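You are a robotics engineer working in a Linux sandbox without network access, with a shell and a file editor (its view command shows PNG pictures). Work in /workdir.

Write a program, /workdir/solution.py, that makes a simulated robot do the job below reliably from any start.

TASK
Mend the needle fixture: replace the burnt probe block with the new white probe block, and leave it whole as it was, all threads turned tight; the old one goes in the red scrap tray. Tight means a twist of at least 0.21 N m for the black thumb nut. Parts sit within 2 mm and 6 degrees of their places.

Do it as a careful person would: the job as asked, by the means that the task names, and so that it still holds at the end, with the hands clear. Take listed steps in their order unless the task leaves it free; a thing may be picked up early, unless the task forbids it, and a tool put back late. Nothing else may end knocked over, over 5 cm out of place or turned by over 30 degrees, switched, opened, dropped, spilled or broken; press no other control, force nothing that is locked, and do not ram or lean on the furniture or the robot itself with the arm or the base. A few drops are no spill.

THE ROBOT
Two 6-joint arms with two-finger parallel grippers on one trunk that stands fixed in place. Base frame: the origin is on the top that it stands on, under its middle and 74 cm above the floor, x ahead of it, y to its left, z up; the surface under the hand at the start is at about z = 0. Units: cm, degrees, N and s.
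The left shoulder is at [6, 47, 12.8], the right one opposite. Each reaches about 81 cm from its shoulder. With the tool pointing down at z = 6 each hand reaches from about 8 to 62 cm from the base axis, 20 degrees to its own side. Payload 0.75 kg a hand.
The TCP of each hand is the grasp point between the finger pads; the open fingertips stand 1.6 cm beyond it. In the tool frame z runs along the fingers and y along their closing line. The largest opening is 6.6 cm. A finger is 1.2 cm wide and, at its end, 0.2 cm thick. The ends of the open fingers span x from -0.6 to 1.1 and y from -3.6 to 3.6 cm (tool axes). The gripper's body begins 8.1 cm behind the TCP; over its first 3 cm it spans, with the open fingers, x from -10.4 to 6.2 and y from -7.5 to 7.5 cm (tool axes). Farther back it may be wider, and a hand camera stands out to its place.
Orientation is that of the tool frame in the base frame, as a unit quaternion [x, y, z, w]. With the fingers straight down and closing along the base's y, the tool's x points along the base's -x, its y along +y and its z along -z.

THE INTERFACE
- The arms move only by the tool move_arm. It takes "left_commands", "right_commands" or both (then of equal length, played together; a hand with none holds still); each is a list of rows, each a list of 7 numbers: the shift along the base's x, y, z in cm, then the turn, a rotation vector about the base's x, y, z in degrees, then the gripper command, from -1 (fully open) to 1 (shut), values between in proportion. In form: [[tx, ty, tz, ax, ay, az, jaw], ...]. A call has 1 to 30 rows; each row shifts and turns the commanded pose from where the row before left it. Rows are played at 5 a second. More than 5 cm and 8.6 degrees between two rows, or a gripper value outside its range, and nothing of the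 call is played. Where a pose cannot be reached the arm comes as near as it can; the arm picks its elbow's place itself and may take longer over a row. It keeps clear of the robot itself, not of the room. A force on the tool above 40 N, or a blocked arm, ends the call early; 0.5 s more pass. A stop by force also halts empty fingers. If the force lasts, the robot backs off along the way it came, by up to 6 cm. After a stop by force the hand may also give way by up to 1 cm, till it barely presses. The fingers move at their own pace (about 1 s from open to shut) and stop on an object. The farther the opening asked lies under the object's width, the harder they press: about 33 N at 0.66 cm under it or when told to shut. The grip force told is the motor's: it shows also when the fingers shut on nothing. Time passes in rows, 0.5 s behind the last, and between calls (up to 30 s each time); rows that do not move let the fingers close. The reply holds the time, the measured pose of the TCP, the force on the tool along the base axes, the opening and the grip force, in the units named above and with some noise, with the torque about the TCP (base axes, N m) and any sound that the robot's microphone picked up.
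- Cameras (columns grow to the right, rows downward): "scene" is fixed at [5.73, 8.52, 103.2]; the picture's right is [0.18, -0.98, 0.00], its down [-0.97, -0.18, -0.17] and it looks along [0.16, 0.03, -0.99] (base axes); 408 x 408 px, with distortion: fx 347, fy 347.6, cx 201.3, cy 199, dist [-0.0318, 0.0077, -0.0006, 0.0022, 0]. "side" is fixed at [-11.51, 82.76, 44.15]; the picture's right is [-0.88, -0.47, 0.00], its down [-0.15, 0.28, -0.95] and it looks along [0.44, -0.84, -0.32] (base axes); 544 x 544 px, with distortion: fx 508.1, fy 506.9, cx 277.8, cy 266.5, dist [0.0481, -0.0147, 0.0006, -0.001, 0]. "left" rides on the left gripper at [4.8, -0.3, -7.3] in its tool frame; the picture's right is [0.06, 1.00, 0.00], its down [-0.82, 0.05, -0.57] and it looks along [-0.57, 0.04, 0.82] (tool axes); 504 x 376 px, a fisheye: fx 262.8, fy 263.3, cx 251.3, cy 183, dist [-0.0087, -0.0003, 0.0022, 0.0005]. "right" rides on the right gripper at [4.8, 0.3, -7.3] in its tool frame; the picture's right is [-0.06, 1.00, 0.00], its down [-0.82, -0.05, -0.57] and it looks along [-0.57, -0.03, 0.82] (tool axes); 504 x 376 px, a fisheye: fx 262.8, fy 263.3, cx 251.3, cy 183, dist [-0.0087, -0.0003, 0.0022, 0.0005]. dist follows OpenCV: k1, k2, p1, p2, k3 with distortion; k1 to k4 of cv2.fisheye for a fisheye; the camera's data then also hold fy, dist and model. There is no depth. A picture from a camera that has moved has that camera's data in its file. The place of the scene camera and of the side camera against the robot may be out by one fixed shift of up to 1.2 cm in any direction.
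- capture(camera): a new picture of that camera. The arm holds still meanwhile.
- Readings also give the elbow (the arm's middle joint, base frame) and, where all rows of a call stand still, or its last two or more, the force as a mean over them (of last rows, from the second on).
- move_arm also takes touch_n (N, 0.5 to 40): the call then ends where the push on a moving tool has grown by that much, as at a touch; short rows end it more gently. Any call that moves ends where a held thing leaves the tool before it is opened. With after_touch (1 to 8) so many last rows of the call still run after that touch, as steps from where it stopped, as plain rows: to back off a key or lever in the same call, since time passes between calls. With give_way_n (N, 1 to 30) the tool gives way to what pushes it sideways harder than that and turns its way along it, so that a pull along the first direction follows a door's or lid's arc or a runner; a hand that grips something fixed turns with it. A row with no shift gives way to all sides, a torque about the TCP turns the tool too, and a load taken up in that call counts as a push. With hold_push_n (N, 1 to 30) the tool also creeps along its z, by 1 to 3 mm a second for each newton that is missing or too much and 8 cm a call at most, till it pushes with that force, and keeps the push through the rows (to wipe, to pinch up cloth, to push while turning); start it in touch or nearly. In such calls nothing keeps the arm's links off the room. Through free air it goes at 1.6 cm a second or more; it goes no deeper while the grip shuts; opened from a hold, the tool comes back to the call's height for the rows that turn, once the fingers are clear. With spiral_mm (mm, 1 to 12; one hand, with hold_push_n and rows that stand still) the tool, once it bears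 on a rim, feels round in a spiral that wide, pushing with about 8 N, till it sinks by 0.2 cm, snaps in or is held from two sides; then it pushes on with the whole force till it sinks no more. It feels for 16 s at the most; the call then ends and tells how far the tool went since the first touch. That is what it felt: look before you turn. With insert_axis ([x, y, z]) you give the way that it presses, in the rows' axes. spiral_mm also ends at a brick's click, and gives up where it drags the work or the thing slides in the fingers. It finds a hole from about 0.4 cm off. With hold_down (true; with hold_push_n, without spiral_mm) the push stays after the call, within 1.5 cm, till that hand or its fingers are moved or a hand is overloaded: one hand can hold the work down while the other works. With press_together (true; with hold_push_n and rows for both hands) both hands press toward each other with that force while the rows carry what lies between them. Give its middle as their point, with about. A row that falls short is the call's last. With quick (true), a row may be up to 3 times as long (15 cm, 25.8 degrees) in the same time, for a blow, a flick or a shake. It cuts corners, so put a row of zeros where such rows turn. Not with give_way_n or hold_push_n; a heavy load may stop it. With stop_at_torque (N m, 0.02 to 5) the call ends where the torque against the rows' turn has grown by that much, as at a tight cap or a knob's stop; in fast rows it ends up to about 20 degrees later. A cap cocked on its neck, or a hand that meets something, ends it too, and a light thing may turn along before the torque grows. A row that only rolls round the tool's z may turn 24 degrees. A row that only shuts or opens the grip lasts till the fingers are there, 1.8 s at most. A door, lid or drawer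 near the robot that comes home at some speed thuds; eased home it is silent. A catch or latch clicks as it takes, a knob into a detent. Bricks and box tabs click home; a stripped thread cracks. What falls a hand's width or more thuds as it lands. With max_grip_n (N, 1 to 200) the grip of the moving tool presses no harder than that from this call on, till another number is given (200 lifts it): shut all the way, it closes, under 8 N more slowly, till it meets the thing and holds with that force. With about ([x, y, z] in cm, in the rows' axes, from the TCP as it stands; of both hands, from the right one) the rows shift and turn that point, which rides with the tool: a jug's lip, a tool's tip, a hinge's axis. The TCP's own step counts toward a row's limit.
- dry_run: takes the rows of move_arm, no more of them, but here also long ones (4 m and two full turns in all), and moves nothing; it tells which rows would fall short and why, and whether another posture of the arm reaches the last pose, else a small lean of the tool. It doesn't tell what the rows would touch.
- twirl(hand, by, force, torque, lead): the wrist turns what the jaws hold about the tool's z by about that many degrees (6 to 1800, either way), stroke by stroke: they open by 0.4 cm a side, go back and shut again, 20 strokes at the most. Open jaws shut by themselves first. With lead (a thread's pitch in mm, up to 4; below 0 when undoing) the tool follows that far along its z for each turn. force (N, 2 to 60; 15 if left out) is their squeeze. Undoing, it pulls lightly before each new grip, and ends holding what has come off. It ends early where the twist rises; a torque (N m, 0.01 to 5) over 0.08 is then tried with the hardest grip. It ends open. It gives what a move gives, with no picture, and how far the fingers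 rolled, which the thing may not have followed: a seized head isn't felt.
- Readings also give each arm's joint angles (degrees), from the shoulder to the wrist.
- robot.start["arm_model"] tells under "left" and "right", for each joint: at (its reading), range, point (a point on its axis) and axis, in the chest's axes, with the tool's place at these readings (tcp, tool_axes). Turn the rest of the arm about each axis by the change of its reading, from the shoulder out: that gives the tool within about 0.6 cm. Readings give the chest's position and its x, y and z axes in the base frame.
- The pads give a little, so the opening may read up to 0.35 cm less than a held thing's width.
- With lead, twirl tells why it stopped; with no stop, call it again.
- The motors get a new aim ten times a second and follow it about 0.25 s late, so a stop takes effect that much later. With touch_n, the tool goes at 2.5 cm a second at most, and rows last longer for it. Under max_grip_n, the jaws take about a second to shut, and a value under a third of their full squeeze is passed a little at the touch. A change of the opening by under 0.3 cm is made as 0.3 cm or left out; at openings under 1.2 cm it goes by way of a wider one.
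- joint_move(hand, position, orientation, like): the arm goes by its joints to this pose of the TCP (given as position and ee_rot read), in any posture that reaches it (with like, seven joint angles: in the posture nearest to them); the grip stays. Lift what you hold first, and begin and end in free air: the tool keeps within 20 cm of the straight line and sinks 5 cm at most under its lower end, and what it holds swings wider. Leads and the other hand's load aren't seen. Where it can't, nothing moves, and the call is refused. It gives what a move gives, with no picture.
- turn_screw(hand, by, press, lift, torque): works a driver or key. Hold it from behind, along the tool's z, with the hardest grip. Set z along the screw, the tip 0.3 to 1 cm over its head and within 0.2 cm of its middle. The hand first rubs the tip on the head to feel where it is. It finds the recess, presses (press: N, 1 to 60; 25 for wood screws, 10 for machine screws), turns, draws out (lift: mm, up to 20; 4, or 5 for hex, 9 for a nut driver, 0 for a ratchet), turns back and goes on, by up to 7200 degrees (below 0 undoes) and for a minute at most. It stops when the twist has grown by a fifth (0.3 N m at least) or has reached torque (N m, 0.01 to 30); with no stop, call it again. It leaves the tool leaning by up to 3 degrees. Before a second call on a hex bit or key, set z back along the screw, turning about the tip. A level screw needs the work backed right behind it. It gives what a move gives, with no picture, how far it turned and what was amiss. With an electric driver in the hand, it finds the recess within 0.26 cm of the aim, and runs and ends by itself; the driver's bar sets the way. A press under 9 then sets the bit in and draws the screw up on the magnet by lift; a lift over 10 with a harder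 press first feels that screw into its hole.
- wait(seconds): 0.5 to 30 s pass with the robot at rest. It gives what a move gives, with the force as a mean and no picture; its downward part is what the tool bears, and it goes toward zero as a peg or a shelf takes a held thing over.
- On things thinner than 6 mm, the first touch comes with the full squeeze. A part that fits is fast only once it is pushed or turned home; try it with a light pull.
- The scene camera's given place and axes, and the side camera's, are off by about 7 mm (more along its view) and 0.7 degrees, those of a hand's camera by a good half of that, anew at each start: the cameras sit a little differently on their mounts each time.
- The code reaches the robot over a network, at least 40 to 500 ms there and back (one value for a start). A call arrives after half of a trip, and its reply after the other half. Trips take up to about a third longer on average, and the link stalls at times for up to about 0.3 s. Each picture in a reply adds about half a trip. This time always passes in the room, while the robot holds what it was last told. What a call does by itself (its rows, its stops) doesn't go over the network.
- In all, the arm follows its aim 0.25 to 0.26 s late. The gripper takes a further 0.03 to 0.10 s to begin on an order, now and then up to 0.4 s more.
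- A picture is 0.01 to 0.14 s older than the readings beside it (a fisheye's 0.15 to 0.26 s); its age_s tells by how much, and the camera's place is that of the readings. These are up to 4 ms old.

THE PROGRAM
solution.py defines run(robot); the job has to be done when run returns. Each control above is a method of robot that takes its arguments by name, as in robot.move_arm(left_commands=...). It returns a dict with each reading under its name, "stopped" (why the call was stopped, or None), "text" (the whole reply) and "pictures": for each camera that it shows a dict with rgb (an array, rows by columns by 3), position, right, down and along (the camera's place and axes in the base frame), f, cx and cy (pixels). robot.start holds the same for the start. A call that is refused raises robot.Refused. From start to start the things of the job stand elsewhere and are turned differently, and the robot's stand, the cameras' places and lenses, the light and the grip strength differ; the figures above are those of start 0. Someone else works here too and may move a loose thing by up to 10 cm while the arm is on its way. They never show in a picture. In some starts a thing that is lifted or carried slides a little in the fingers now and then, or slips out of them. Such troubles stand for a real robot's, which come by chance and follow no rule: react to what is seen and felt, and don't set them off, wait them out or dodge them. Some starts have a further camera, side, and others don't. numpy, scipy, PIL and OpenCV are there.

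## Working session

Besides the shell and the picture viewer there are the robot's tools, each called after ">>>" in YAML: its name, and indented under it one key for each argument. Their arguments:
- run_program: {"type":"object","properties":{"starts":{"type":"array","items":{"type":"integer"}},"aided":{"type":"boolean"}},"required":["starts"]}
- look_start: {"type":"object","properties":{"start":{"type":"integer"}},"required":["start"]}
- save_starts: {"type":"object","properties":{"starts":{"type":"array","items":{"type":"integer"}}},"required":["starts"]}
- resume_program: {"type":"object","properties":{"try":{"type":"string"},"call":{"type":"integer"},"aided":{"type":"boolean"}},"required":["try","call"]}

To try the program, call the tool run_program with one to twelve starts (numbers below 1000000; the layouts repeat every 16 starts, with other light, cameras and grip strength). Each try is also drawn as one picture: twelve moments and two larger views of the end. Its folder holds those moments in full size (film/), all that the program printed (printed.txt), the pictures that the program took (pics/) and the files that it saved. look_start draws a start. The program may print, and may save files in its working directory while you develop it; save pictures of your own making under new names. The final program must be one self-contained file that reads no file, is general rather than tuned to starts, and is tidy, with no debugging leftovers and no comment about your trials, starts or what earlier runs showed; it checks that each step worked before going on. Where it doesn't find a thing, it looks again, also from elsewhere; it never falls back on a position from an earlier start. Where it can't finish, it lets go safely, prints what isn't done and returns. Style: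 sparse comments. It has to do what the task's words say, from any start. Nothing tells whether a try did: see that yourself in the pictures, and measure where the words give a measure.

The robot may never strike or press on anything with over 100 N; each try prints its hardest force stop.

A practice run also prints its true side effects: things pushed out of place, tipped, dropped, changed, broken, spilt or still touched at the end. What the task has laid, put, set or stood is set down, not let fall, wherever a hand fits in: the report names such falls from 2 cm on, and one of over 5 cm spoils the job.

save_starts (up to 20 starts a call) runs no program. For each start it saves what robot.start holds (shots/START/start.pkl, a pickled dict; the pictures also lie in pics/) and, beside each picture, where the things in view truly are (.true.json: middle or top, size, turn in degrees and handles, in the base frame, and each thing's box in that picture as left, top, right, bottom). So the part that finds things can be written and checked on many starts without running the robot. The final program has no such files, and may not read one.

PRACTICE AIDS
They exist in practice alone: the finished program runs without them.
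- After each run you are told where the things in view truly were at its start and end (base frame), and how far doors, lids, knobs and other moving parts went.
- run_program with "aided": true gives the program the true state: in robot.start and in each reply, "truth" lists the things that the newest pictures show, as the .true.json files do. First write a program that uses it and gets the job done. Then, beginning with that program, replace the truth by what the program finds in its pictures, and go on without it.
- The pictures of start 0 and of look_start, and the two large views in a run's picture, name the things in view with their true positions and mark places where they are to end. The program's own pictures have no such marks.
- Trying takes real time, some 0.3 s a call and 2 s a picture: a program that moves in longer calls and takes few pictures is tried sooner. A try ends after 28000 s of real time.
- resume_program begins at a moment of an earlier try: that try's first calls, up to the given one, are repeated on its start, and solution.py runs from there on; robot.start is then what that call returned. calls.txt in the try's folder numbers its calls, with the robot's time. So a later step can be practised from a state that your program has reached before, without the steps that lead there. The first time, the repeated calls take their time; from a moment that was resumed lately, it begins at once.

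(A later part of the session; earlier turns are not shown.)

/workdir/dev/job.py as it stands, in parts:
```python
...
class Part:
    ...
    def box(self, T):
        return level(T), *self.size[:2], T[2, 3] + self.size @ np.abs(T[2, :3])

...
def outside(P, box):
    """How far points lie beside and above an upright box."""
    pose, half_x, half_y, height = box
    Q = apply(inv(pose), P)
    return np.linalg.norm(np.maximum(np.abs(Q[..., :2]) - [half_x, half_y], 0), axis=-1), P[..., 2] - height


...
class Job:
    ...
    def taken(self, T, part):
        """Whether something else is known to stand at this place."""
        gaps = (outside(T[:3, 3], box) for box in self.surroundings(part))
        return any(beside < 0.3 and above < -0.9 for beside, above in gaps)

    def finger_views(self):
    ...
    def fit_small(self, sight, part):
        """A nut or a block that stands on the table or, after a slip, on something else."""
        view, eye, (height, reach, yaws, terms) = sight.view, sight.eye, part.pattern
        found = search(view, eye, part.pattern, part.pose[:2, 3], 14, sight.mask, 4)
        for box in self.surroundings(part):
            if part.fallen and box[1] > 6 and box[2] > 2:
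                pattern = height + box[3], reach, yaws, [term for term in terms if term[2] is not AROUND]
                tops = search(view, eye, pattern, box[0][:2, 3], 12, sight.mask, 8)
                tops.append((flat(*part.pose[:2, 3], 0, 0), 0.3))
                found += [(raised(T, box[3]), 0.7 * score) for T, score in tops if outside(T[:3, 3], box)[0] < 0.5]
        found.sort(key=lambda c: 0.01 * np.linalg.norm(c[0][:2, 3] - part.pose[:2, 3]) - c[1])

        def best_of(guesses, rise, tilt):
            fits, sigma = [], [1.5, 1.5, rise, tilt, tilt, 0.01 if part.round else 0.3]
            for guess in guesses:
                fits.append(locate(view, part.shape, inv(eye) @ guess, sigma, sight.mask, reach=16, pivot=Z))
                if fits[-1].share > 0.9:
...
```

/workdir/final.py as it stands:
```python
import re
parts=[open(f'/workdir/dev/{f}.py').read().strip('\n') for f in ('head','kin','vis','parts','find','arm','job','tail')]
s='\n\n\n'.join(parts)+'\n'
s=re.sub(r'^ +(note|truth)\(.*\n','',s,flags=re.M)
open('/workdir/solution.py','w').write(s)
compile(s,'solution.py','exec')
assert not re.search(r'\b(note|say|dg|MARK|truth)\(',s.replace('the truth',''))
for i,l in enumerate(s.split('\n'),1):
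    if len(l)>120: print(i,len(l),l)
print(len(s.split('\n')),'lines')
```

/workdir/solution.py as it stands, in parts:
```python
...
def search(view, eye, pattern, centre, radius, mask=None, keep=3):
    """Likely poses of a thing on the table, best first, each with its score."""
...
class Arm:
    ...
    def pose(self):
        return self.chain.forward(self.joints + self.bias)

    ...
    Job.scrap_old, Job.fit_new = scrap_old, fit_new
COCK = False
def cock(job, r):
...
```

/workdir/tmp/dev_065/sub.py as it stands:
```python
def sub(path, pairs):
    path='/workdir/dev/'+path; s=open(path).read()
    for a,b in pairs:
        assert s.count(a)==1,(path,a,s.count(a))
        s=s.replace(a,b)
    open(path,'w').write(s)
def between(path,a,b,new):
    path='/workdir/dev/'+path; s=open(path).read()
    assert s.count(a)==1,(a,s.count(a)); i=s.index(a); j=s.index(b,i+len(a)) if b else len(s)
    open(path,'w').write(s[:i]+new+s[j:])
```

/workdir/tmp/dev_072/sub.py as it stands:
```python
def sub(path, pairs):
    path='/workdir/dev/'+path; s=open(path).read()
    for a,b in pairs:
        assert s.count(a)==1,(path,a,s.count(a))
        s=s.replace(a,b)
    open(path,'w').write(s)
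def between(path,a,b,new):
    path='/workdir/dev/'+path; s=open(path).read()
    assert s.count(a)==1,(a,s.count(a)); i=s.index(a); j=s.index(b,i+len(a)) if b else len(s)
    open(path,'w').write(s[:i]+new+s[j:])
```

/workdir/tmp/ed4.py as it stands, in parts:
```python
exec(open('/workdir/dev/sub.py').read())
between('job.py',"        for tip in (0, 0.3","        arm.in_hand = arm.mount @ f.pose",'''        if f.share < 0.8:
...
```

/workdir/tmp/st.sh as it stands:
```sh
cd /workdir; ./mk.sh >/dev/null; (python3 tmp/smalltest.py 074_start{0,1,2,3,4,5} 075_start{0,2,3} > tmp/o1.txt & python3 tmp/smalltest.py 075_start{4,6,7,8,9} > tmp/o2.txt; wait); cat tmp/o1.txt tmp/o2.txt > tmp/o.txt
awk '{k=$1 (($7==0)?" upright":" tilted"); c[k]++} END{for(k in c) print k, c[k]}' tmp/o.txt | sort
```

```bash
cd /workdir && cat > tmp/ed5.py <<'EOF'
exec(open('/workdir/dev/sub.py').read())
sub('job.py', [
('''                tops = search(view, eye, pattern, box[0][:2, 3], 12, sight.mask, 8)
''', '''                tops = search(view, eye, pattern, part.pose[:2, 3], 9, sight.mask, 8)
'''),
('''            if part.fallen and box[1] > 6 and box[2] > 2:
''', '''            if part.fallen and box[1] > 6 and box[2] > 2 and outside(part.pose[:3, 3], box)[0] < 9:
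'''),
('''        return any(beside < 0.3 and above < -0.9 for beside, above in gaps)
''', '''        return any(beside < 0.3 and above < -0.9 for beside, above in gaps)
'''),
])
EOF
python3 tmp/ed5.py && bash tmp/st.sh && grep '^BAD' tmp/o.txt; grep '^none' tmp/o.txt | awk '$7==0'; ./mk.sh && sed -i 's/^COCK = False/COCK = True/' solution.py
```

```text
BAD tilted 2
none tilted 56
none upright 12
ok upright 29
BAD  5/3 383 white h22 tilt 87 z 5.5 0.73 103 lean 1 err [10.5 -2.4 -3.4] 46
BAD  5/3 390 white h22 tilt 31 z 4.4 0.74 69 lean 0 err [ 18.  -11.5  -2.2] 70
none 4/1 265 burnt h22 tilt 0 z 5.1
none 4/5 351 white h22 tilt 0 z 5.1
none 4/5 356 white h22 tilt 0 z 5.1
none 5/0 253 burnt h22 tilt 0 z 2.1
none 5/0 255 burnt h22 tilt 0 z 2.1
none 5/0 258 burnt h22 tilt 0 z 2.1
none 5/0 360 white h22 tilt 0 z 5.1
none 5/0 362 white h22 tilt 0 z 5.1
none 5/6 292 burnt h23 tilt 0 z 5.1
none 5/8 257 burnt h22 tilt 0 z 5.1
none 5/8 262 burnt h21 tilt 0 z 5.1
none 5/8 316 burnt h23 tilt 0 z 5.1
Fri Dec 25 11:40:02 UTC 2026
```

```bash
cd /workdir && cat > tmp/ed5.py <<'EOF'
exec(open('/workdir/dev/sub.py').read())
sub('job.py', [
('''                tops = search(view, eye, pattern, part.pose[:2, 3], 9, sight.mask, 8)
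''', '''                tops = search(view, eye, pattern, box[0][:2, 3], 12, sight.mask, 8)
'''),
])
EOF
python3 tmp/ed5.py && ./mk.sh && sed -i 's/^COCK = False/COCK = True/' solution.py
```

```text
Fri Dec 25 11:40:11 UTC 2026
```

>>> run_program:
  starts: [1,5,10,11,12,13]
  aided: true

```text
start 1: the program ran to its end; ended at 1241 s after 737 calls; force stops 0; side effects: none; picture: runs/077_start1/film.png
truly, at the start (base frame, cm): needle fixture middle [35.0, 8.2, 3.5], turned -101.0 degrees; blue probe block middle [35.5, 13.2, 3.9], turned -101.0 degrees; white probe block middle [13.5, -23.6, 2.1], turned -180.0 degrees; yellow probe block middle [33.7, 3.4, 3.9], turned -101.0 degrees; green guide plate middle [34.6, 8.3, 4.3], turned -101.0 degrees; black thumb nut middle [36.2, 16.9, 6.4], turned -101.0 degrees; black thumb nut middle [33.0, -0.4, 6.4], turned -101.0 degrees; burnt probe block middle [34.6, 8.3, 3.9], turned -101.0 degrees; red scrap tray top [17.7, -8.1, 0.4], turned -162.0 degrees; fixture leaflet middle [59.4, -4.6, 13.3], turned -90.0 degrees; red scrap tray middle [17.7, -8.1, 1.4], turned -162.0 degrees
truly, at the end (base frame, cm): needle fixture middle [34.7, 8.4, 3.5], turned -99.0 degrees; blue probe block middle [35.1, 13.4, 3.9], turned -99.0 degrees; white probe block middle [34.3, 8.5, 3.9], turned 81.0 degrees; yellow probe block middle [33.5, 3.5, 3.9], turned -99.0 degrees; green guide plate middle [34.2, 8.5, 4.3], turned -100.0 degrees; black thumb nut middle [35.8, 17.1, 6.4], turned 138.0 degrees; black thumb nut middle [32.9, -0.2, 6.4], turned 50.0 degrees; burnt probe block middle [17.6, -8.1, 2.5], turned -71.0 degrees; red scrap tray top [17.7, -8.1, 0.4], turned -162.0 degrees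; red scrap tray middle [17.7, -8.1, 1.4], turned -162.0 degrees; needle bin middle [63.5, 52.0, 3.0], turned -90.0 degrees
test slip
stopped in row 19 (left hand): the held thing left the tool; the commanded pose is now the measured one
test slip
stopped in row 4 (left hand): the held thing left the tool; the commanded pose is now the measured one
test slip
the white block does not sit home
test slip
nut tightened to 0.43 N m as read
nut tightened to 0.50 N m as read
elbow -48.52 48.71
ALL DONE [34.8  8.3] [17.9 -8.2] [34.4  8.5]

start 5: the program ran to its end; ended at 1062 s after 580 calls; force stops 0; side effects: none; picture: runs/077_start5/film.png
truly, at the start (base frame, cm): needle fixture middle [34.2, 1.5, 3.5], turned -98.0 degrees; blue probe block middle [34.5, 6.5, 3.9], turned -98.0 degrees; white probe block middle [32.5, -21.9, 2.1], turned 46.0 degrees; yellow probe block middle [33.1, -3.4, 3.9], turned -98.0 degrees; green guide plate middle [33.8, 1.5, 4.3], turned -98.0 degrees; black thumb nut middle [35.0, 10.3, 6.4], turned -98.0 degrees; black thumb nut middle [32.6, -7.2, 6.4], turned -98.0 degrees; burnt probe block middle [33.8, 1.5, 3.9], turned -98.0 degrees; red scrap tray top [15.9, -15.3, 0.4], turned -125.0 degrees; red scrap tray middle [15.9, -15.3, 1.4], turned -125.0 degrees; fixture leaflet middle [54.7, -8.0, 13.3], turned -89.0 degrees
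truly, at the end (base frame, cm): needle fixture middle [34.0, 1.6, 3.5], turned -97.0 degrees; blue probe block middle [34.3, 6.6, 3.9], turned -97.0 degrees; white probe block middle [33.7, 1.7, 3.9], turned 83.0 degrees; yellow probe block middle [33.1, -3.3, 3.9], turned -97.0 degrees; green guide plate middle [33.7, 1.6, 4.3], turned -97.0 degrees; black thumb nut middle [34.8, 10.4, 6.4], turned 78.0 degrees; black thumb nut middle [32.6, -7.1, 6.4], turned 88.0 degrees; burnt probe block middle [15.7, -15.6, 2.5], turned -125.0 degrees; red scrap tray top [15.9, -15.3, 0.4], turned -125.0 degrees; needle bin middle [58.5, 42.0, 3.0], turned -90.0 degrees; red scrap tray middle [15.9, -15.3, 1.4], turned -125.0 degrees; fixture leaflet middle [54.7, -8.0, 13.3], turned -89.0 degrees
test slip
test slip
test slip
test slip
nut tightened to 0.38 N m as read
nut tightened to 0.40 N m as read
elbow -48.42 48.7
ALL DONE [33.5  1.6] [ 15.7 -15.5] [33.4  1.6]

start 10: the program ran to its end; ended at 946 s after 593 calls; force stops 0; side effects: none; picture: runs/077_start10/film.png
truly, at the start (base frame, cm): needle fixture middle [35.7, 10.3, 3.5], turned -92.0 degrees; blue probe block middle [35.6, 15.3, 3.9], turned -92.0 degrees; white probe block middle [11.8, -27.7, 2.1], turned -170.0 degrees; yellow probe block middle [35.2, 5.3, 3.9], turned -92.0 degrees; green guide plate middle [35.4, 10.3, 4.3], turned -92.0 degrees; black thumb nut middle [35.8, 19.1, 6.4], turned -92.0 degrees; black thumb nut middle [35.0, 1.5, 6.4], turned -92.0 degrees; burnt probe block middle [35.4, 10.3, 3.9], turned -92.0 degrees; red scrap tray top [26.7, -16.2, 0.4], turned -9.0 degrees; fixture leaflet middle [55.0, 4.6, 13.3], turned -85.0 degrees; red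 scrap tray middle [26.7, -16.2, 1.4], turned -9.0 degrees
truly, at the end (base frame, cm): needle fixture middle [35.7, 10.3, 3.5], turned -92.0 degrees; blue probe block middle [35.5, 15.3, 3.9], turned -92.0 degrees; white probe block middle [34.9, 9.8, 4.6], turned 85.0 degrees; yellow probe block middle [35.2, 5.3, 3.9], turned -92.0 degrees; green guide plate middle [12.8, 17.1, 1.3], turned -92.0 degrees; black thumb nut middle [20.7, 13.2, 0.8], turned -111.0 degrees; black thumb nut middle [21.8, 21.1, 0.8], turned -98.0 degrees; burnt probe block middle [26.9, -16.2, 2.5], turned -99.0 degrees; red scrap tray top [26.7, -16.2, 0.4], turned -9.0 degrees; red scrap tray middle [26.7, -16.2, 1.4], turned -9.0 degrees; needle bin middle [63.5, 47.0, 3.0], turned -90.0 degrees
test slip
test slip
test slip
the white block is not where it was
the white block is not to be seen
the white block is not to be seen
the white block is not to be seen
the white block is not to be seen
NOT DONE fit the white block

start 11: the program ran to its end; ended at 937 s after 467 calls; force stops 0; side effects: none; picture: runs/077_start11/film.png
truly, at the start (base frame, cm): needle fixture middle [33.7, 22.3, 3.5], turned -120.0 degrees; blue probe block middle [35.9, 26.8, 3.9], turned -120.0 degrees; white probe block middle [23.5, -8.8, 2.1], turned -4.0 degrees; yellow probe block middle [30.9, 18.2, 3.9], turned -120.0 degrees; green guide plate middle [33.4, 22.5, 4.3], turned -120.0 degrees; black thumb nut middle [37.9, 30.1, 6.4], turned -120.0 degrees; black thumb nut middle [29.0, 14.9, 6.4], turned -120.0 degrees; burnt probe block middle [33.4, 22.5, 3.9], turned -120.0 degrees; red scrap tray top [31.3, 1.0, 0.4], turned -10.0 degrees; red scrap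 tray middle [31.3, 1.0, 1.4], turned -10.0 degrees; fixture leaflet middle [59.5, 3.6, 13.3], turned -84.0 degrees
truly, at the end (base frame, cm): needle fixture middle [33.7, 22.4, 3.5], turned -120.0 degrees; blue probe block middle [35.9, 26.9, 3.9], turned -120.0 degrees; white probe block middle [16.9, -7.1, 2.1], turned -5.0 degrees; yellow probe block middle [30.9, 18.2, 3.9], turned -120.0 degrees; green guide plate middle [4.4, 23.1, 1.3], turned -120.0 degrees; black thumb nut middle [16.4, 22.2, 0.8], turned -95.0 degrees; black thumb nut middle [9.4, 15.2, 0.8], turned -138.0 degrees; burnt probe block middle [33.6, 21.8, 4.7], turned -120.0 degrees; red scrap tray top [31.3, 1.0, 0.4], turned -10.0 degrees; needle bin middle [63.5, 57.0, 3.0], turned -90.0 degrees
test slip
stopped in row 5 (left hand): the held thing left the tool; the commanded pose is now the measured one
test slip
the fingers missed the burnt block
the fingers missed the burnt block
the fingers missed the burnt block
the fingers missed the burnt block
the fingers missed the burnt block
NOT DONE scrap the burnt block

start 12: the program ran to its end; ended at 1017 s after 582 calls; force stops 0; side effects: none; picture: runs/077_start12/film.png
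truly, at the start (base frame, cm): needle fixture middle [38.0, 10.9, 3.5], turned -80.0 degrees; blue probe block middle [36.8, 15.7, 3.9], turned -80.0 degrees; white probe block middle [25.2, -6.4, 2.1], turned 119.0 degrees; yellow probe block middle [38.5, 5.9, 3.9], turned -80.0 degrees; green guide plate middle [37.7, 10.8, 4.3], turned -80.0 degrees; black thumb nut middle [36.2, 19.5, 6.4], turned -80.0 degrees; black thumb nut middle [39.2, 2.1, 6.4], turned -80.0 degrees; burnt probe block middle [37.7, 10.8, 3.9], turned -80.0 degrees; red scrap tray top [19.5, 12.5, 0.4], turned 60.0 degrees; red scrap tray middle [19.5, 12.5, 1.4], turned 60.0 degrees; fixture leaflet middle [60.1, -2.7, 13.3], turned -85.0 degrees
truly, at the end (base frame, cm): needle fixture middle [37.7, 10.9, 3.5], turned -82.0 degrees; blue probe block middle [36.7, 15.8, 3.9], turned -82.0 degrees; white probe block middle [37.4, 10.8, 3.9], turned 99.0 degrees; yellow probe block middle [38.1, 5.9, 3.9], turned -82.0 degrees; green guide plate middle [37.4, 10.9, 4.3], turned -82.0 degrees; black thumb nut middle [36.1, 19.5, 6.4], turned 157.0 degrees; black thumb nut middle [38.7, 2.1, 6.4], turned 2.0 degrees; burnt probe block middle [19.8, 12.4, 2.5], turned -119.0 degrees; red scrap tray top [19.5, 12.4, 0.4], turned 60.0 degrees; red scrap tray middle [19.5, 12.4, 1.4], turned 60.0 degrees; needle bin middle [63.5, 57.0, 3.0], turned -90.0 degrees
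test slip
test slip
test slip
the white block has shifted in the fingers
test slip
nut tightened to 0.39 N m as read
nut tightened to 0.42 N m as read
elbow -48.42 48.41
ALL DONE [37.9 11. ] [19.8 12.6] [37.6 10.9]

start 13: the program ran to its end; ended at 1391 s after 763 calls; force stops 0; side effects: none; picture: runs/077_start13/film.png
truly, at the start (base frame, cm): needle fixture middle [28.4, 8.3, 3.5], turned -135.0 degrees; blue probe block middle [31.7, 12.1, 3.9], turned -135.0 degrees; white probe block middle [17.3, -24.1, 2.1], turned -89.0 degrees; yellow probe block middle [24.5, 5.1, 3.9], turned -135.0 degrees; green guide plate middle [28.1, 8.6, 4.3], turned -135.0 degrees; black thumb nut middle [34.4, 14.8, 6.4], turned -135.0 degrees; black thumb nut middle [21.8, 2.4, 6.4], turned -135.0 degrees; burnt probe block middle [28.1, 8.6, 3.9], turned -135.0 degrees; red scrap tray top [34.5, -15.7, 0.4], turned 95.0 degrees; red scrap tray middle [34.5, -15.7, 1.4], turned 95.0 degrees; fixture leaflet middle [53.7, -0.3, 13.3], turned -93.0 degrees
truly, at the end (base frame, cm): needle fixture middle [28.4, 8.3, 3.5], turned -136.0 degrees; blue probe block middle [31.7, 12.1, 3.9], turned -136.0 degrees; white probe block middle [28.2, 8.6, 3.9], turned -136.0 degrees; yellow probe block middle [24.6, 5.1, 3.9], turned -136.0 degrees; green guide plate middle [28.2, 8.5, 4.3], turned -136.0 degrees; black thumb nut middle [24.4, 27.6, 0.8], turned 142.0 degrees; black thumb nut middle [14.7, 17.4, 0.8], turned -132.0 degrees; burnt probe block middle [34.7, -15.5, 2.5], turned 96.0 degrees; red scrap tray top [34.5, -15.7, 0.4], turned 95.0 degrees; red scrap tray middle [34.5, -15.7, 1.4], turned 95.0 degrees; needle bin middle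 [58.5, 47.0, 3.0], turned -90.0 degrees
test slip
test slip
test slip
the white block is not where it was
test slip
the nut is not to be seen on its stud
the thumb nut is not where it was
the thumb nut is not where it was
the thumb nut has shifted in the fingers
the thumb nut has shifted in the fingers
NOT DONE tighten a nut
```

```bash
cd /workdir && for d in $(grep -l "test slip" runs/*/printed.txt | xargs -n1 dirname); do echo "$d $(grep -c 'test slip' $d/printed.txt) $(grep -c '^dropped' $d/printed.txt) $(grep 'NOT DONE\|ALL DONE' $d/printed.txt | cut -c1-40)"; done; for s in 10 11 13; do echo == $s; grep -n "DROPPED\|seated\|SNAG\|truth" runs/077_start$s/notes.txt | sed -n '/DROPPED burnt/,$p' | cut -c1-220 | head -40; done
```

```text
runs/038_start162 2 0 ALL DONE
runs/038_start171 2 0 ALL DONE
runs/038_start172 1 0 NOT DONE fit the white block
runs/038_start173 2 0 ALL DONE
runs/038_start174 2 0 ALL DONE
runs/038_start175 2 0 ALL DONE
runs/039_start172 3 0 NOT DONE put the plate back
runs/039_start176 4 0 ALL DONE
runs/039_start177 4 0 NOT DONE tighten a nut
runs/039_start178 4 0 NOT DONE tighten a nut
runs/039_start179 1 0 NOT DONE undo a nut
runs/039_start180 4 0 ALL DONE
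runs/042_start181 4 0 NOT DONE tighten a nut
runs/042_start182 3 0 NOT DONE put the plate back
runs/042_start183 4 0 NOT DONE tighten a nut
runs/042_start184 3 0 NOT DONE fit the white block
runs/042_start185 4 0 ALL DONE
runs/042_start188 4 0 ALL DONE
runs/043_start182 2 0 ALL DONE
runs/043_start186 2 0 ALL DONE
runs/043_start187 2 0 NOT DONE fit the white block
runs/043_start189 2 0 ALL DONE
runs/043_start190 2 0 ALL DONE
runs/043_start191 2 0 ALL DONE
runs/048_start224 4 0 NOT DONE tighten a nut
runs/048_start225 4 0 NOT DONE tighten a nut
runs/048_start226 4 0 ALL DONE
runs/048_start227 2 0 NOT DONE lift the plate off
runs/048_start228 3 0 NOT DONE put the plate back
runs/048_start229 4 0 NOT DONE tighten a nut
runs/048_start230 4 0 NOT DONE tighten a nut
runs/048_start231 4 0 NOT DONE tighten a nut
runs/074_start0 2 2 NOT DONE scrap the burnt block
runs/074_start1 4 4 ALL DONE [34.7  8.3] [17.8 -8.2] [34.4  
runs/074_start2 3 3 NOT DONE fit the white block
runs/074_start3 2 2 NOT DONE scrap the burnt block
runs/074_start4 3 3 NOT DONE fit the white block
runs/074_start5 4 4 ALL DONE [33.4  1.6] [ 15.7 -15.6] [33.1
runs/075_start0 3 3 ALL DONE [27.5 20.3] [ 21.5 -22.8] [27.5
runs/075_start2 2 2 NOT DONE scrap the burnt block
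runs/075_start3 3 3 NOT DONE fit the white block
runs/075_start4 3 3 ALL DONE [33.6  5.9] [19.3 -2.6] [33.7  
runs/075_start6 3 3 NOT DONE fit the white block
runs/075_start7 2 2 NOT DONE scrap the burnt block
runs/075_start8 2 2 NOT DONE scrap the burnt block
runs/075_start9 3 3 ALL DONE [26.9 15.3] [ 15.5 -12.4] [26.9
runs/076_start0 2 2 NOT DONE scrap the burnt block
runs/076_start2 3 3 ALL DONE [31.7  3.6] [14.1 -6.5] [31.7  
runs/076_start3 3 3 ALL DONE [29.9  8.2] [  3.2 -11.8] [29.9
runs/076_start4 3 3 ALL DONE [33.6  6. ] [19.3 -2.6] [33.7  
runs/076_start6 3 3 ALL DONE [22.1 13.3] [  9.8 -13.6] [22.1
runs/076_start7 3 3 NOT DONE fit the white block
runs/076_start8 3 3 ALL DONE [35.5 15. ] [15.8  8.2] [35.5 1
runs/076_start9 3 3 ALL DONE [26.9 15.2] [ 15.5 -12.5] [26.9
runs/077_start1 4 0 ALL DONE [34.8  8.3] [17.9 -8.2] [34.4  
runs/077_start10 3 0 NOT DONE fit the white block
runs/077_start11 2 0 NOT DONE scrap the burnt block
runs/077_start12 4 0 ALL DONE [37.9 11. ] [19.8 12.6] [37.6 1
runs/077_start13 4 0 NOT DONE tighten a nut
runs/077_start5 4 0 ALL DONE [33.5  1.6] [ 15.7 -15.5] [33.4
== 10
334:[253 407] DROPPED burnt block [ 0.53 -0.67] [34.82  9.84  7.65 86.66  2.14]
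336:      truth needl[35.7, 10.3, 3.5]-92/0 white[14.1, -7.4, 2.1]-170/0 green[12.8, 17.1, 1.3]-92/0 black[20.7, 13.2, 0.8]-111/0 black[21.8, 21.1, 0.8]-98/0 burnt[34.6, 9.9, 5.1]-94/0
337:[257 410] SNAG test slip
338:      truth needl[35.7, 10.3, 3.5]-92/0 white[14.1, -7.4, 2.1]-170/0 green[12.8, 17.1, 1.3]-92/0 black[20.7, 13.2, 0.8]-111/0 black[21.8, 21.1, 0.8]-98/0 burnt[34.6, 9.9, 5.1]-94/0
346:[265 419] seated 94 0.80 [ 0.51 -0.68  0.9  -0.07  0.08 -0.48]
452:[338 535] DROPPED white block [-0.68  0.19] [35.8  10.91  7.7  87.03  2.25]
454:      truth needl[35.7, 10.3, 3.5]-92/0 white[34.9, 9.8, 4.6]85/38 green[12.8, 17.1, 1.3]-92/0 black[20.7, 13.2, 0.8]-111/0 black[21.8, 21.1, 0.8]-98/0 burnt[26.9, -16.2, 2.5]-99/0
455:[342 539] SNAG test slip
456:      truth needl[35.7, 10.3, 3.5]-92/0 white[34.9, 9.8, 4.6]85/38 green[12.8, 17.1, 1.3]-92/0 black[20.7, 13.2, 0.8]-111/0 black[21.8, 21.1, 0.8]-98/0 burnt[26.9, -16.2, 2.5]-99/0
464:[350 547] seated 70 0.61 [ 0.04  0.03  0.21 -0.19  0.03  0.14]
482:[362 579] SNAG the white block is not where it was
483:      truth needl[35.7, 10.3, 3.5]-92/0 white[34.9, 9.8, 4.6]85/38 green[12.8, 17.1, 1.3]-92/0 black[20.7, 13.2, 0.8]-111/0 black[21.8, 21.1, 0.8]-98/0 burnt[26.9, -16.2, 2.5]-99/0
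539:[419 671] SNAG the white block is not to be seen
540:      truth needl[35.7, 10.3, 3.5]-92/0 white[34.9, 9.8, 4.6]85/38 green[12.8, 17.1, 1.3]-92/0 black[20.7, 13.2, 0.8]-111/0 black[21.8, 21.1, 0.8]-98/0 burnt[26.9, -16.2, 2.5]-99/0
596:[476 761] SNAG the white block is not to be seen
597:      truth needl[35.7, 10.3, 3.5]-92/0 white[34.9, 9.8, 4.6]85/38 green[12.8, 17.1, 1.3]-92/0 black[20.7, 13.2, 0.8]-111/0 black[21.8, 21.1, 0.8]-98/0 burnt[26.9, -16.2, 2.5]-99/0
653:[533 852] SNAG the white block is not to be seen
654:      truth needl[35.7, 10.3, 3.5]-92/0 white[34.9, 9.8, 4.6]85/38 green[12.8, 17.1, 1.3]-92/0 black[20.7, 13.2, 0.8]-111/0 black[21.8, 21.1, 0.8]-98/0 burnt[26.9, -16.2, 2.5]-99/0
710:[590 942] SNAG the white block is not to be seen
711:      truth needl[35.7, 10.3, 3.5]-92/0 white[34.9, 9.8, 4.6]85/38 green[12.8, 17.1, 1.3]-92/0 black[20.7, 13.2, 0.8]-111/0 black[21.8, 21.1, 0.8]-98/0 burnt[26.9, -16.2, 2.5]-99/0
== 11
351:[273 508] DROPPED burnt block [-0.23 -0.68] [32.5  23.51  7.79 60.99  1.31]
353:      truth needl[33.7, 22.4, 3.5]-120/0 white[16.9, -7.1, 2.1]-5/0 green[4.4, 23.1, 1.3]-120/0 black[16.4, 22.2, 0.8]-95/0 black[9.4, 15.2, 0.8]-138/180 burnt[33.0, 22.5, 4.9]-109/17
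354:[277 513] SNAG test slip
355:      truth needl[33.7, 22.4, 3.5]-120/0 white[16.9, -7.1, 2.1]-5/0 green[4.4, 23.1, 1.3]-120/0 black[16.4, 22.2, 0.8]-95/0 black[9.4, 15.2, 0.8]-138/180 burnt[33.0, 22.5, 4.9]-109/17
363:[285 523] seated 75 0.67 [0.07 0.02 0.01 0.02 0.02 0.02]
410:[301 578] seated 74 0.67 [ 0.08  0.01 -0.06 -0.27 -0.04 -0.01]
427:[314 597] SNAG the fingers missed the burnt block
428:      truth needl[33.7, 22.4, 3.5]-120/0 white[16.9, -7.1, 2.1]-5/0 green[4.4, 23.1, 1.3]-120/0 black[16.4, 22.2, 0.8]-95/0 black[9.4, 15.2, 0.8]-138/180 burnt[33.7, 21.7, 4.7]-120/34
436:[322 607] seated 81 0.73 [-0.08 -0.02  0.73 -0.33  0.01  0.23]
482:[338 661] seated 76 0.67 [ 0.07 -0.03  0.05  0.27 -0.13  0.31]
499:[351 680] SNAG the fingers missed the burnt block
500:      truth needl[33.7, 22.4, 3.5]-120/0 white[16.9, -7.1, 2.1]-5/0 green[4.4, 23.1, 1.3]-120/0 black[16.4, 22.2, 0.8]-95/0 black[9.4, 15.2, 0.8]-138/180 burnt[33.5, 21.9, 4.7]-120/32
508:[359 690] seated 67 0.60 [-0.07 -0.12  0.65  0.43  0.12  0.53]
556:[375 744] seated 71 0.61 [ 0.05 -0.23  0.    0.37  0.08  0.36]
572:[387 762] SNAG the fingers missed the burnt block
573:      truth needl[33.7, 22.4, 3.5]-120/0 white[16.9, -7.1, 2.1]-5/0 green[4.4, 23.1, 1.3]-120/0 black[16.4, 22.2, 0.8]-95/0 black[9.4, 15.2, 0.8]-138/180 burnt[33.4, 22.0, 4.7]-120/33
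581:[395 772] seated 72 0.59 [-0.55 -0.21  0.35 -0.11 -0.19  0.71]
627:[411 826] seated 69 0.61 [ 0.06 -0.21 -0.02 -0.03 -0.13  0.75]
647:[427 848] SNAG the fingers missed the burnt block
648:      truth needl[33.7, 22.4, 3.5]-120/0 white[16.9, -7.1, 2.1]-5/0 green[4.4, 23.1, 1.3]-120/0 black[16.4, 22.2, 0.8]-95/0 black[9.4, 15.2, 0.8]-138/180 burnt[33.5, 21.9, 4.7]-120/33
656:[435 859] seated 79 0.71 [-0.11 -0.12  0.84  0.3  -0.03  0.51]
704:[451 910] seated 69 0.62 [-0.04 -0.2   0.44  0.39 -0.03  0.2 ]
720:[463 928] SNAG the fingers missed the burnt block
721:      truth needl[33.7, 22.4, 3.5]-120/0 white[16.9, -7.1, 2.1]-5/0 green[4.4, 23.1, 1.3]-120/0 black[16.4, 22.2, 0.8]-95/0 black[9.4, 15.2, 0.8]-138/180 burnt[33.4, 22.0, 4.7]-120/32
== 13
337:[253 466] DROPPED burnt block [-0.21  0.61] [27.99  8.19  7.46 42.76  0.7 ]
339:      truth needl[28.4, 8.3, 3.5]-136/0 white[17.1, -7.8, 2.1]-89/0 green[4.7, 20.1, 1.3]-106/0 black[20.6, 23.4, 0.8]-94/0 black[14.7, 17.4, 0.8]-132/0 burnt[27.6, 9.1, 4.1]-136/47
340:[257 470] SNAG test slip
341:      truth needl[28.4, 8.3, 3.5]-136/0 white[17.1, -7.8, 2.1]-89/0 green[4.7, 20.1, 1.3]-106/0 black[20.6, 23.4, 0.8]-94/0 black[14.7, 17.4, 0.8]-132/0 burnt[27.6, 9.1, 4.1]-136/47
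349:[265 480] seated 68 0.62 [-0.08  0.03  0.71  0.11 -0.1  -0.19]
393:[281 534] seated 75 0.68 [-0.1   0.03  0.79 -0.05 -0.23 -0.13]
505:[364 671] DROPPED white block [ 0.03 -0.36] [27.22  8.79  7.62 42.39  0.42]
507:      truth needl[28.4, 8.3, 3.5]-136/0 white[28.7, 8.0, 4.1]-136/46 green[4.7, 20.1, 1.3]-106/0 black[20.6, 23.4, 0.8]-94/0 black[14.7, 17.4, 0.8]-132/0 burnt[34.7, -15.5, 2.5]96/0
508:[368 676] SNAG test slip
509:      truth needl[28.4, 8.3, 3.5]-136/0 white[28.7, 8.0, 4.1]-136/46 green[4.7, 20.1, 1.3]-106/0 black[20.6, 23.4, 0.8]-94/0 black[14.7, 17.4, 0.8]-132/0 burnt[34.7, -15.5, 2.5]96/0
517:[376 685] seated 73 0.66 [-0.09 -0.11  0.74 -0.11 -0.06  0.22]
537:[387 710] SNAG the white block is not where it was
538:      truth needl[28.4, 8.3, 3.5]-136/0 white[28.7, 8.0, 4.1]-136/46 green[4.7, 20.1, 1.3]-106/0 black[20.6, 23.4, 0.8]-94/0 black[14.7, 17.4, 0.8]-132/0 burnt[34.7, -15.5, 2.5]96/0
546:[394 725] seated 75 0.68 [-0.01 -0.14  0.41 -0.38  0.18  0.51]
573:[410 772] seated 79 0.71 [-0.1  -0.45  0.76  0.2   0.27  0.37]
580:[415 778] seated 82 0.75 [-0.11 -0.13  0.8   0.08 -0.3   0.34]
659:      truth needl[28.4, 8.3, 3.5]-136/0 white[28.2, 8.6, 3.9]-136/2 green[4.7, 20.1, 1.3]-106/0 black[20.6, 23.4, 0.8]-94/0 black[14.7, 17.4, 0.8]-132/0 burnt[34.7, -15.5, 2.5]96/0
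672:[475 864] seated 111 0.96 [ 0.08  0.   -0.01 -0.47 -1.02 -0.33]
708:      truth needl[28.4, 8.3, 3.5]-136/0 white[28.2, 8.6, 3.9]-136/0 green[28.2, 8.6, 4.4]-135/1 black[20.6, 23.4, 0.8]-94/0 black[14.7, 17.4, 0.8]-132/0 burnt[34.7, -15.5, 2.5]96/0
719:[508 913] seated 212 0.93 [-0.02  0.1  -0.04 -0.24 -0.07  0.  ]
737:[524 942] DROPPED thumb nut [ 0.09 -0.03] [ 33.59  14.21   9.67 -69.06   0.16]
739:      truth needl[28.4, 8.3, 3.5]-136/0 white[28.2, 8.6, 3.9]-136/0 green[28.2, 8.5, 4.3]-136/0 black[34.1, 14.4, 7.3]149/38 black[14.7, 17.4, 0.8]-132/0 burnt[34.7, -15.5, 2.5]96/0
740:[528 947] SNAG test slip
741:      truth needl[28.4, 8.3, 3.5]-136/0 white[28.2, 8.6, 3.9]-136/0 green[28.2, 8.5, 4.3]-136/0 black[34.1, 14.4, 7.3]149/38 black[14.7, 17.4, 0.8]-132/0 burnt[34.7, -15.5, 2.5]96/0
749:[536 960] seated 33 0.49 [ 0.71  0.11  0.81 -0.    0.   -0.  ]
774:[552 998] seated 40 0.59 [ 0.71  0.1   0.79  0.    0.   -0.  ]
783:[558 1008] seated 34 0.50 [ 0.65 -0.02  0.8  -0.    0.    0.  ]
784:[558 1008] SNAG the nut is not to be seen on its stud
785:      truth needl[28.4, 8.3, 3.5]-136/0 white[28.2, 8.6, 3.9]-136/0 green[28.2, 8.5, 4.3]-136/0 black[34.1, 14.4, 7.3]149/38 black[14.7, 17.4, 0.8]-132/0 burnt[34.7, -15.5, 2.5]96/0
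793:[565 1021] seated 35 0.51 [ 0.72  0.1   0.79 -0.   -0.    0.  ]
816:[581 1059] seated 36 0.53 [ 0.69  0.09  0.79 -0.    0.    0.  ]
884:[628 1152] SNAG the thumb nut is not where it was
885:      truth needl[28.4, 8.3, 3.5]-136/0 white[28.2, 8.6, 3.9]-136/0 green[28.2, 8.5, 4.3]-136/0 black[34.1, 14.4, 7.3]149/38 black[14.7, 17.4, 0.8]-132/0 burnt[34.7, -15.5, 2.5]96/0
893:[635 1163] seated 42 0.62 [ 0.72  0.1   0.81 -0.   -0.   -0.  ]
917:[651 1201] seated 37 0.54 [ 0.7   0.09  0.78 -0.    0.    0.  ]
952:[674 1246] SNAG the thumb nut is not where it was
953:      truth needl[28.4, 8.3, 3.5]-136/0 white[28.2, 8.6, 3.9]-136/0 green[28.2, 8.5, 4.3]-136/0 black[34.1, 14.4, 7.3]149/38 black[14.7, 17.4, 0.8]-132/0 burnt[34.7, -15.5, 2.5]96/0
961:[681 1258] seated 38 0.56 [ 0.7   0.08  0.81 -0.   -0.   -0.  ]
1005:      truth needl[28.4, 8.3, 3.5]-136/0 white[28.2, 8.6, 3.9]-136/0 green[28.2, 8.5, 4.3]-136/0 black[34.8, 14.8, 8.0]-175/57 black[14.7, 17.4, 0.8]-132/0 burnt[34.7, -15.5, 2.5]96/0
1018:[716 1316] SNAG the thumb nut has shifted in the fingers
```

```bash
cd /workdir && python3 final.py && cp solution.py tmp/final_k.py && rm -rf tmp/dev_078 && cp -r dev tmp/dev_078
```

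```text
1973 lines
```

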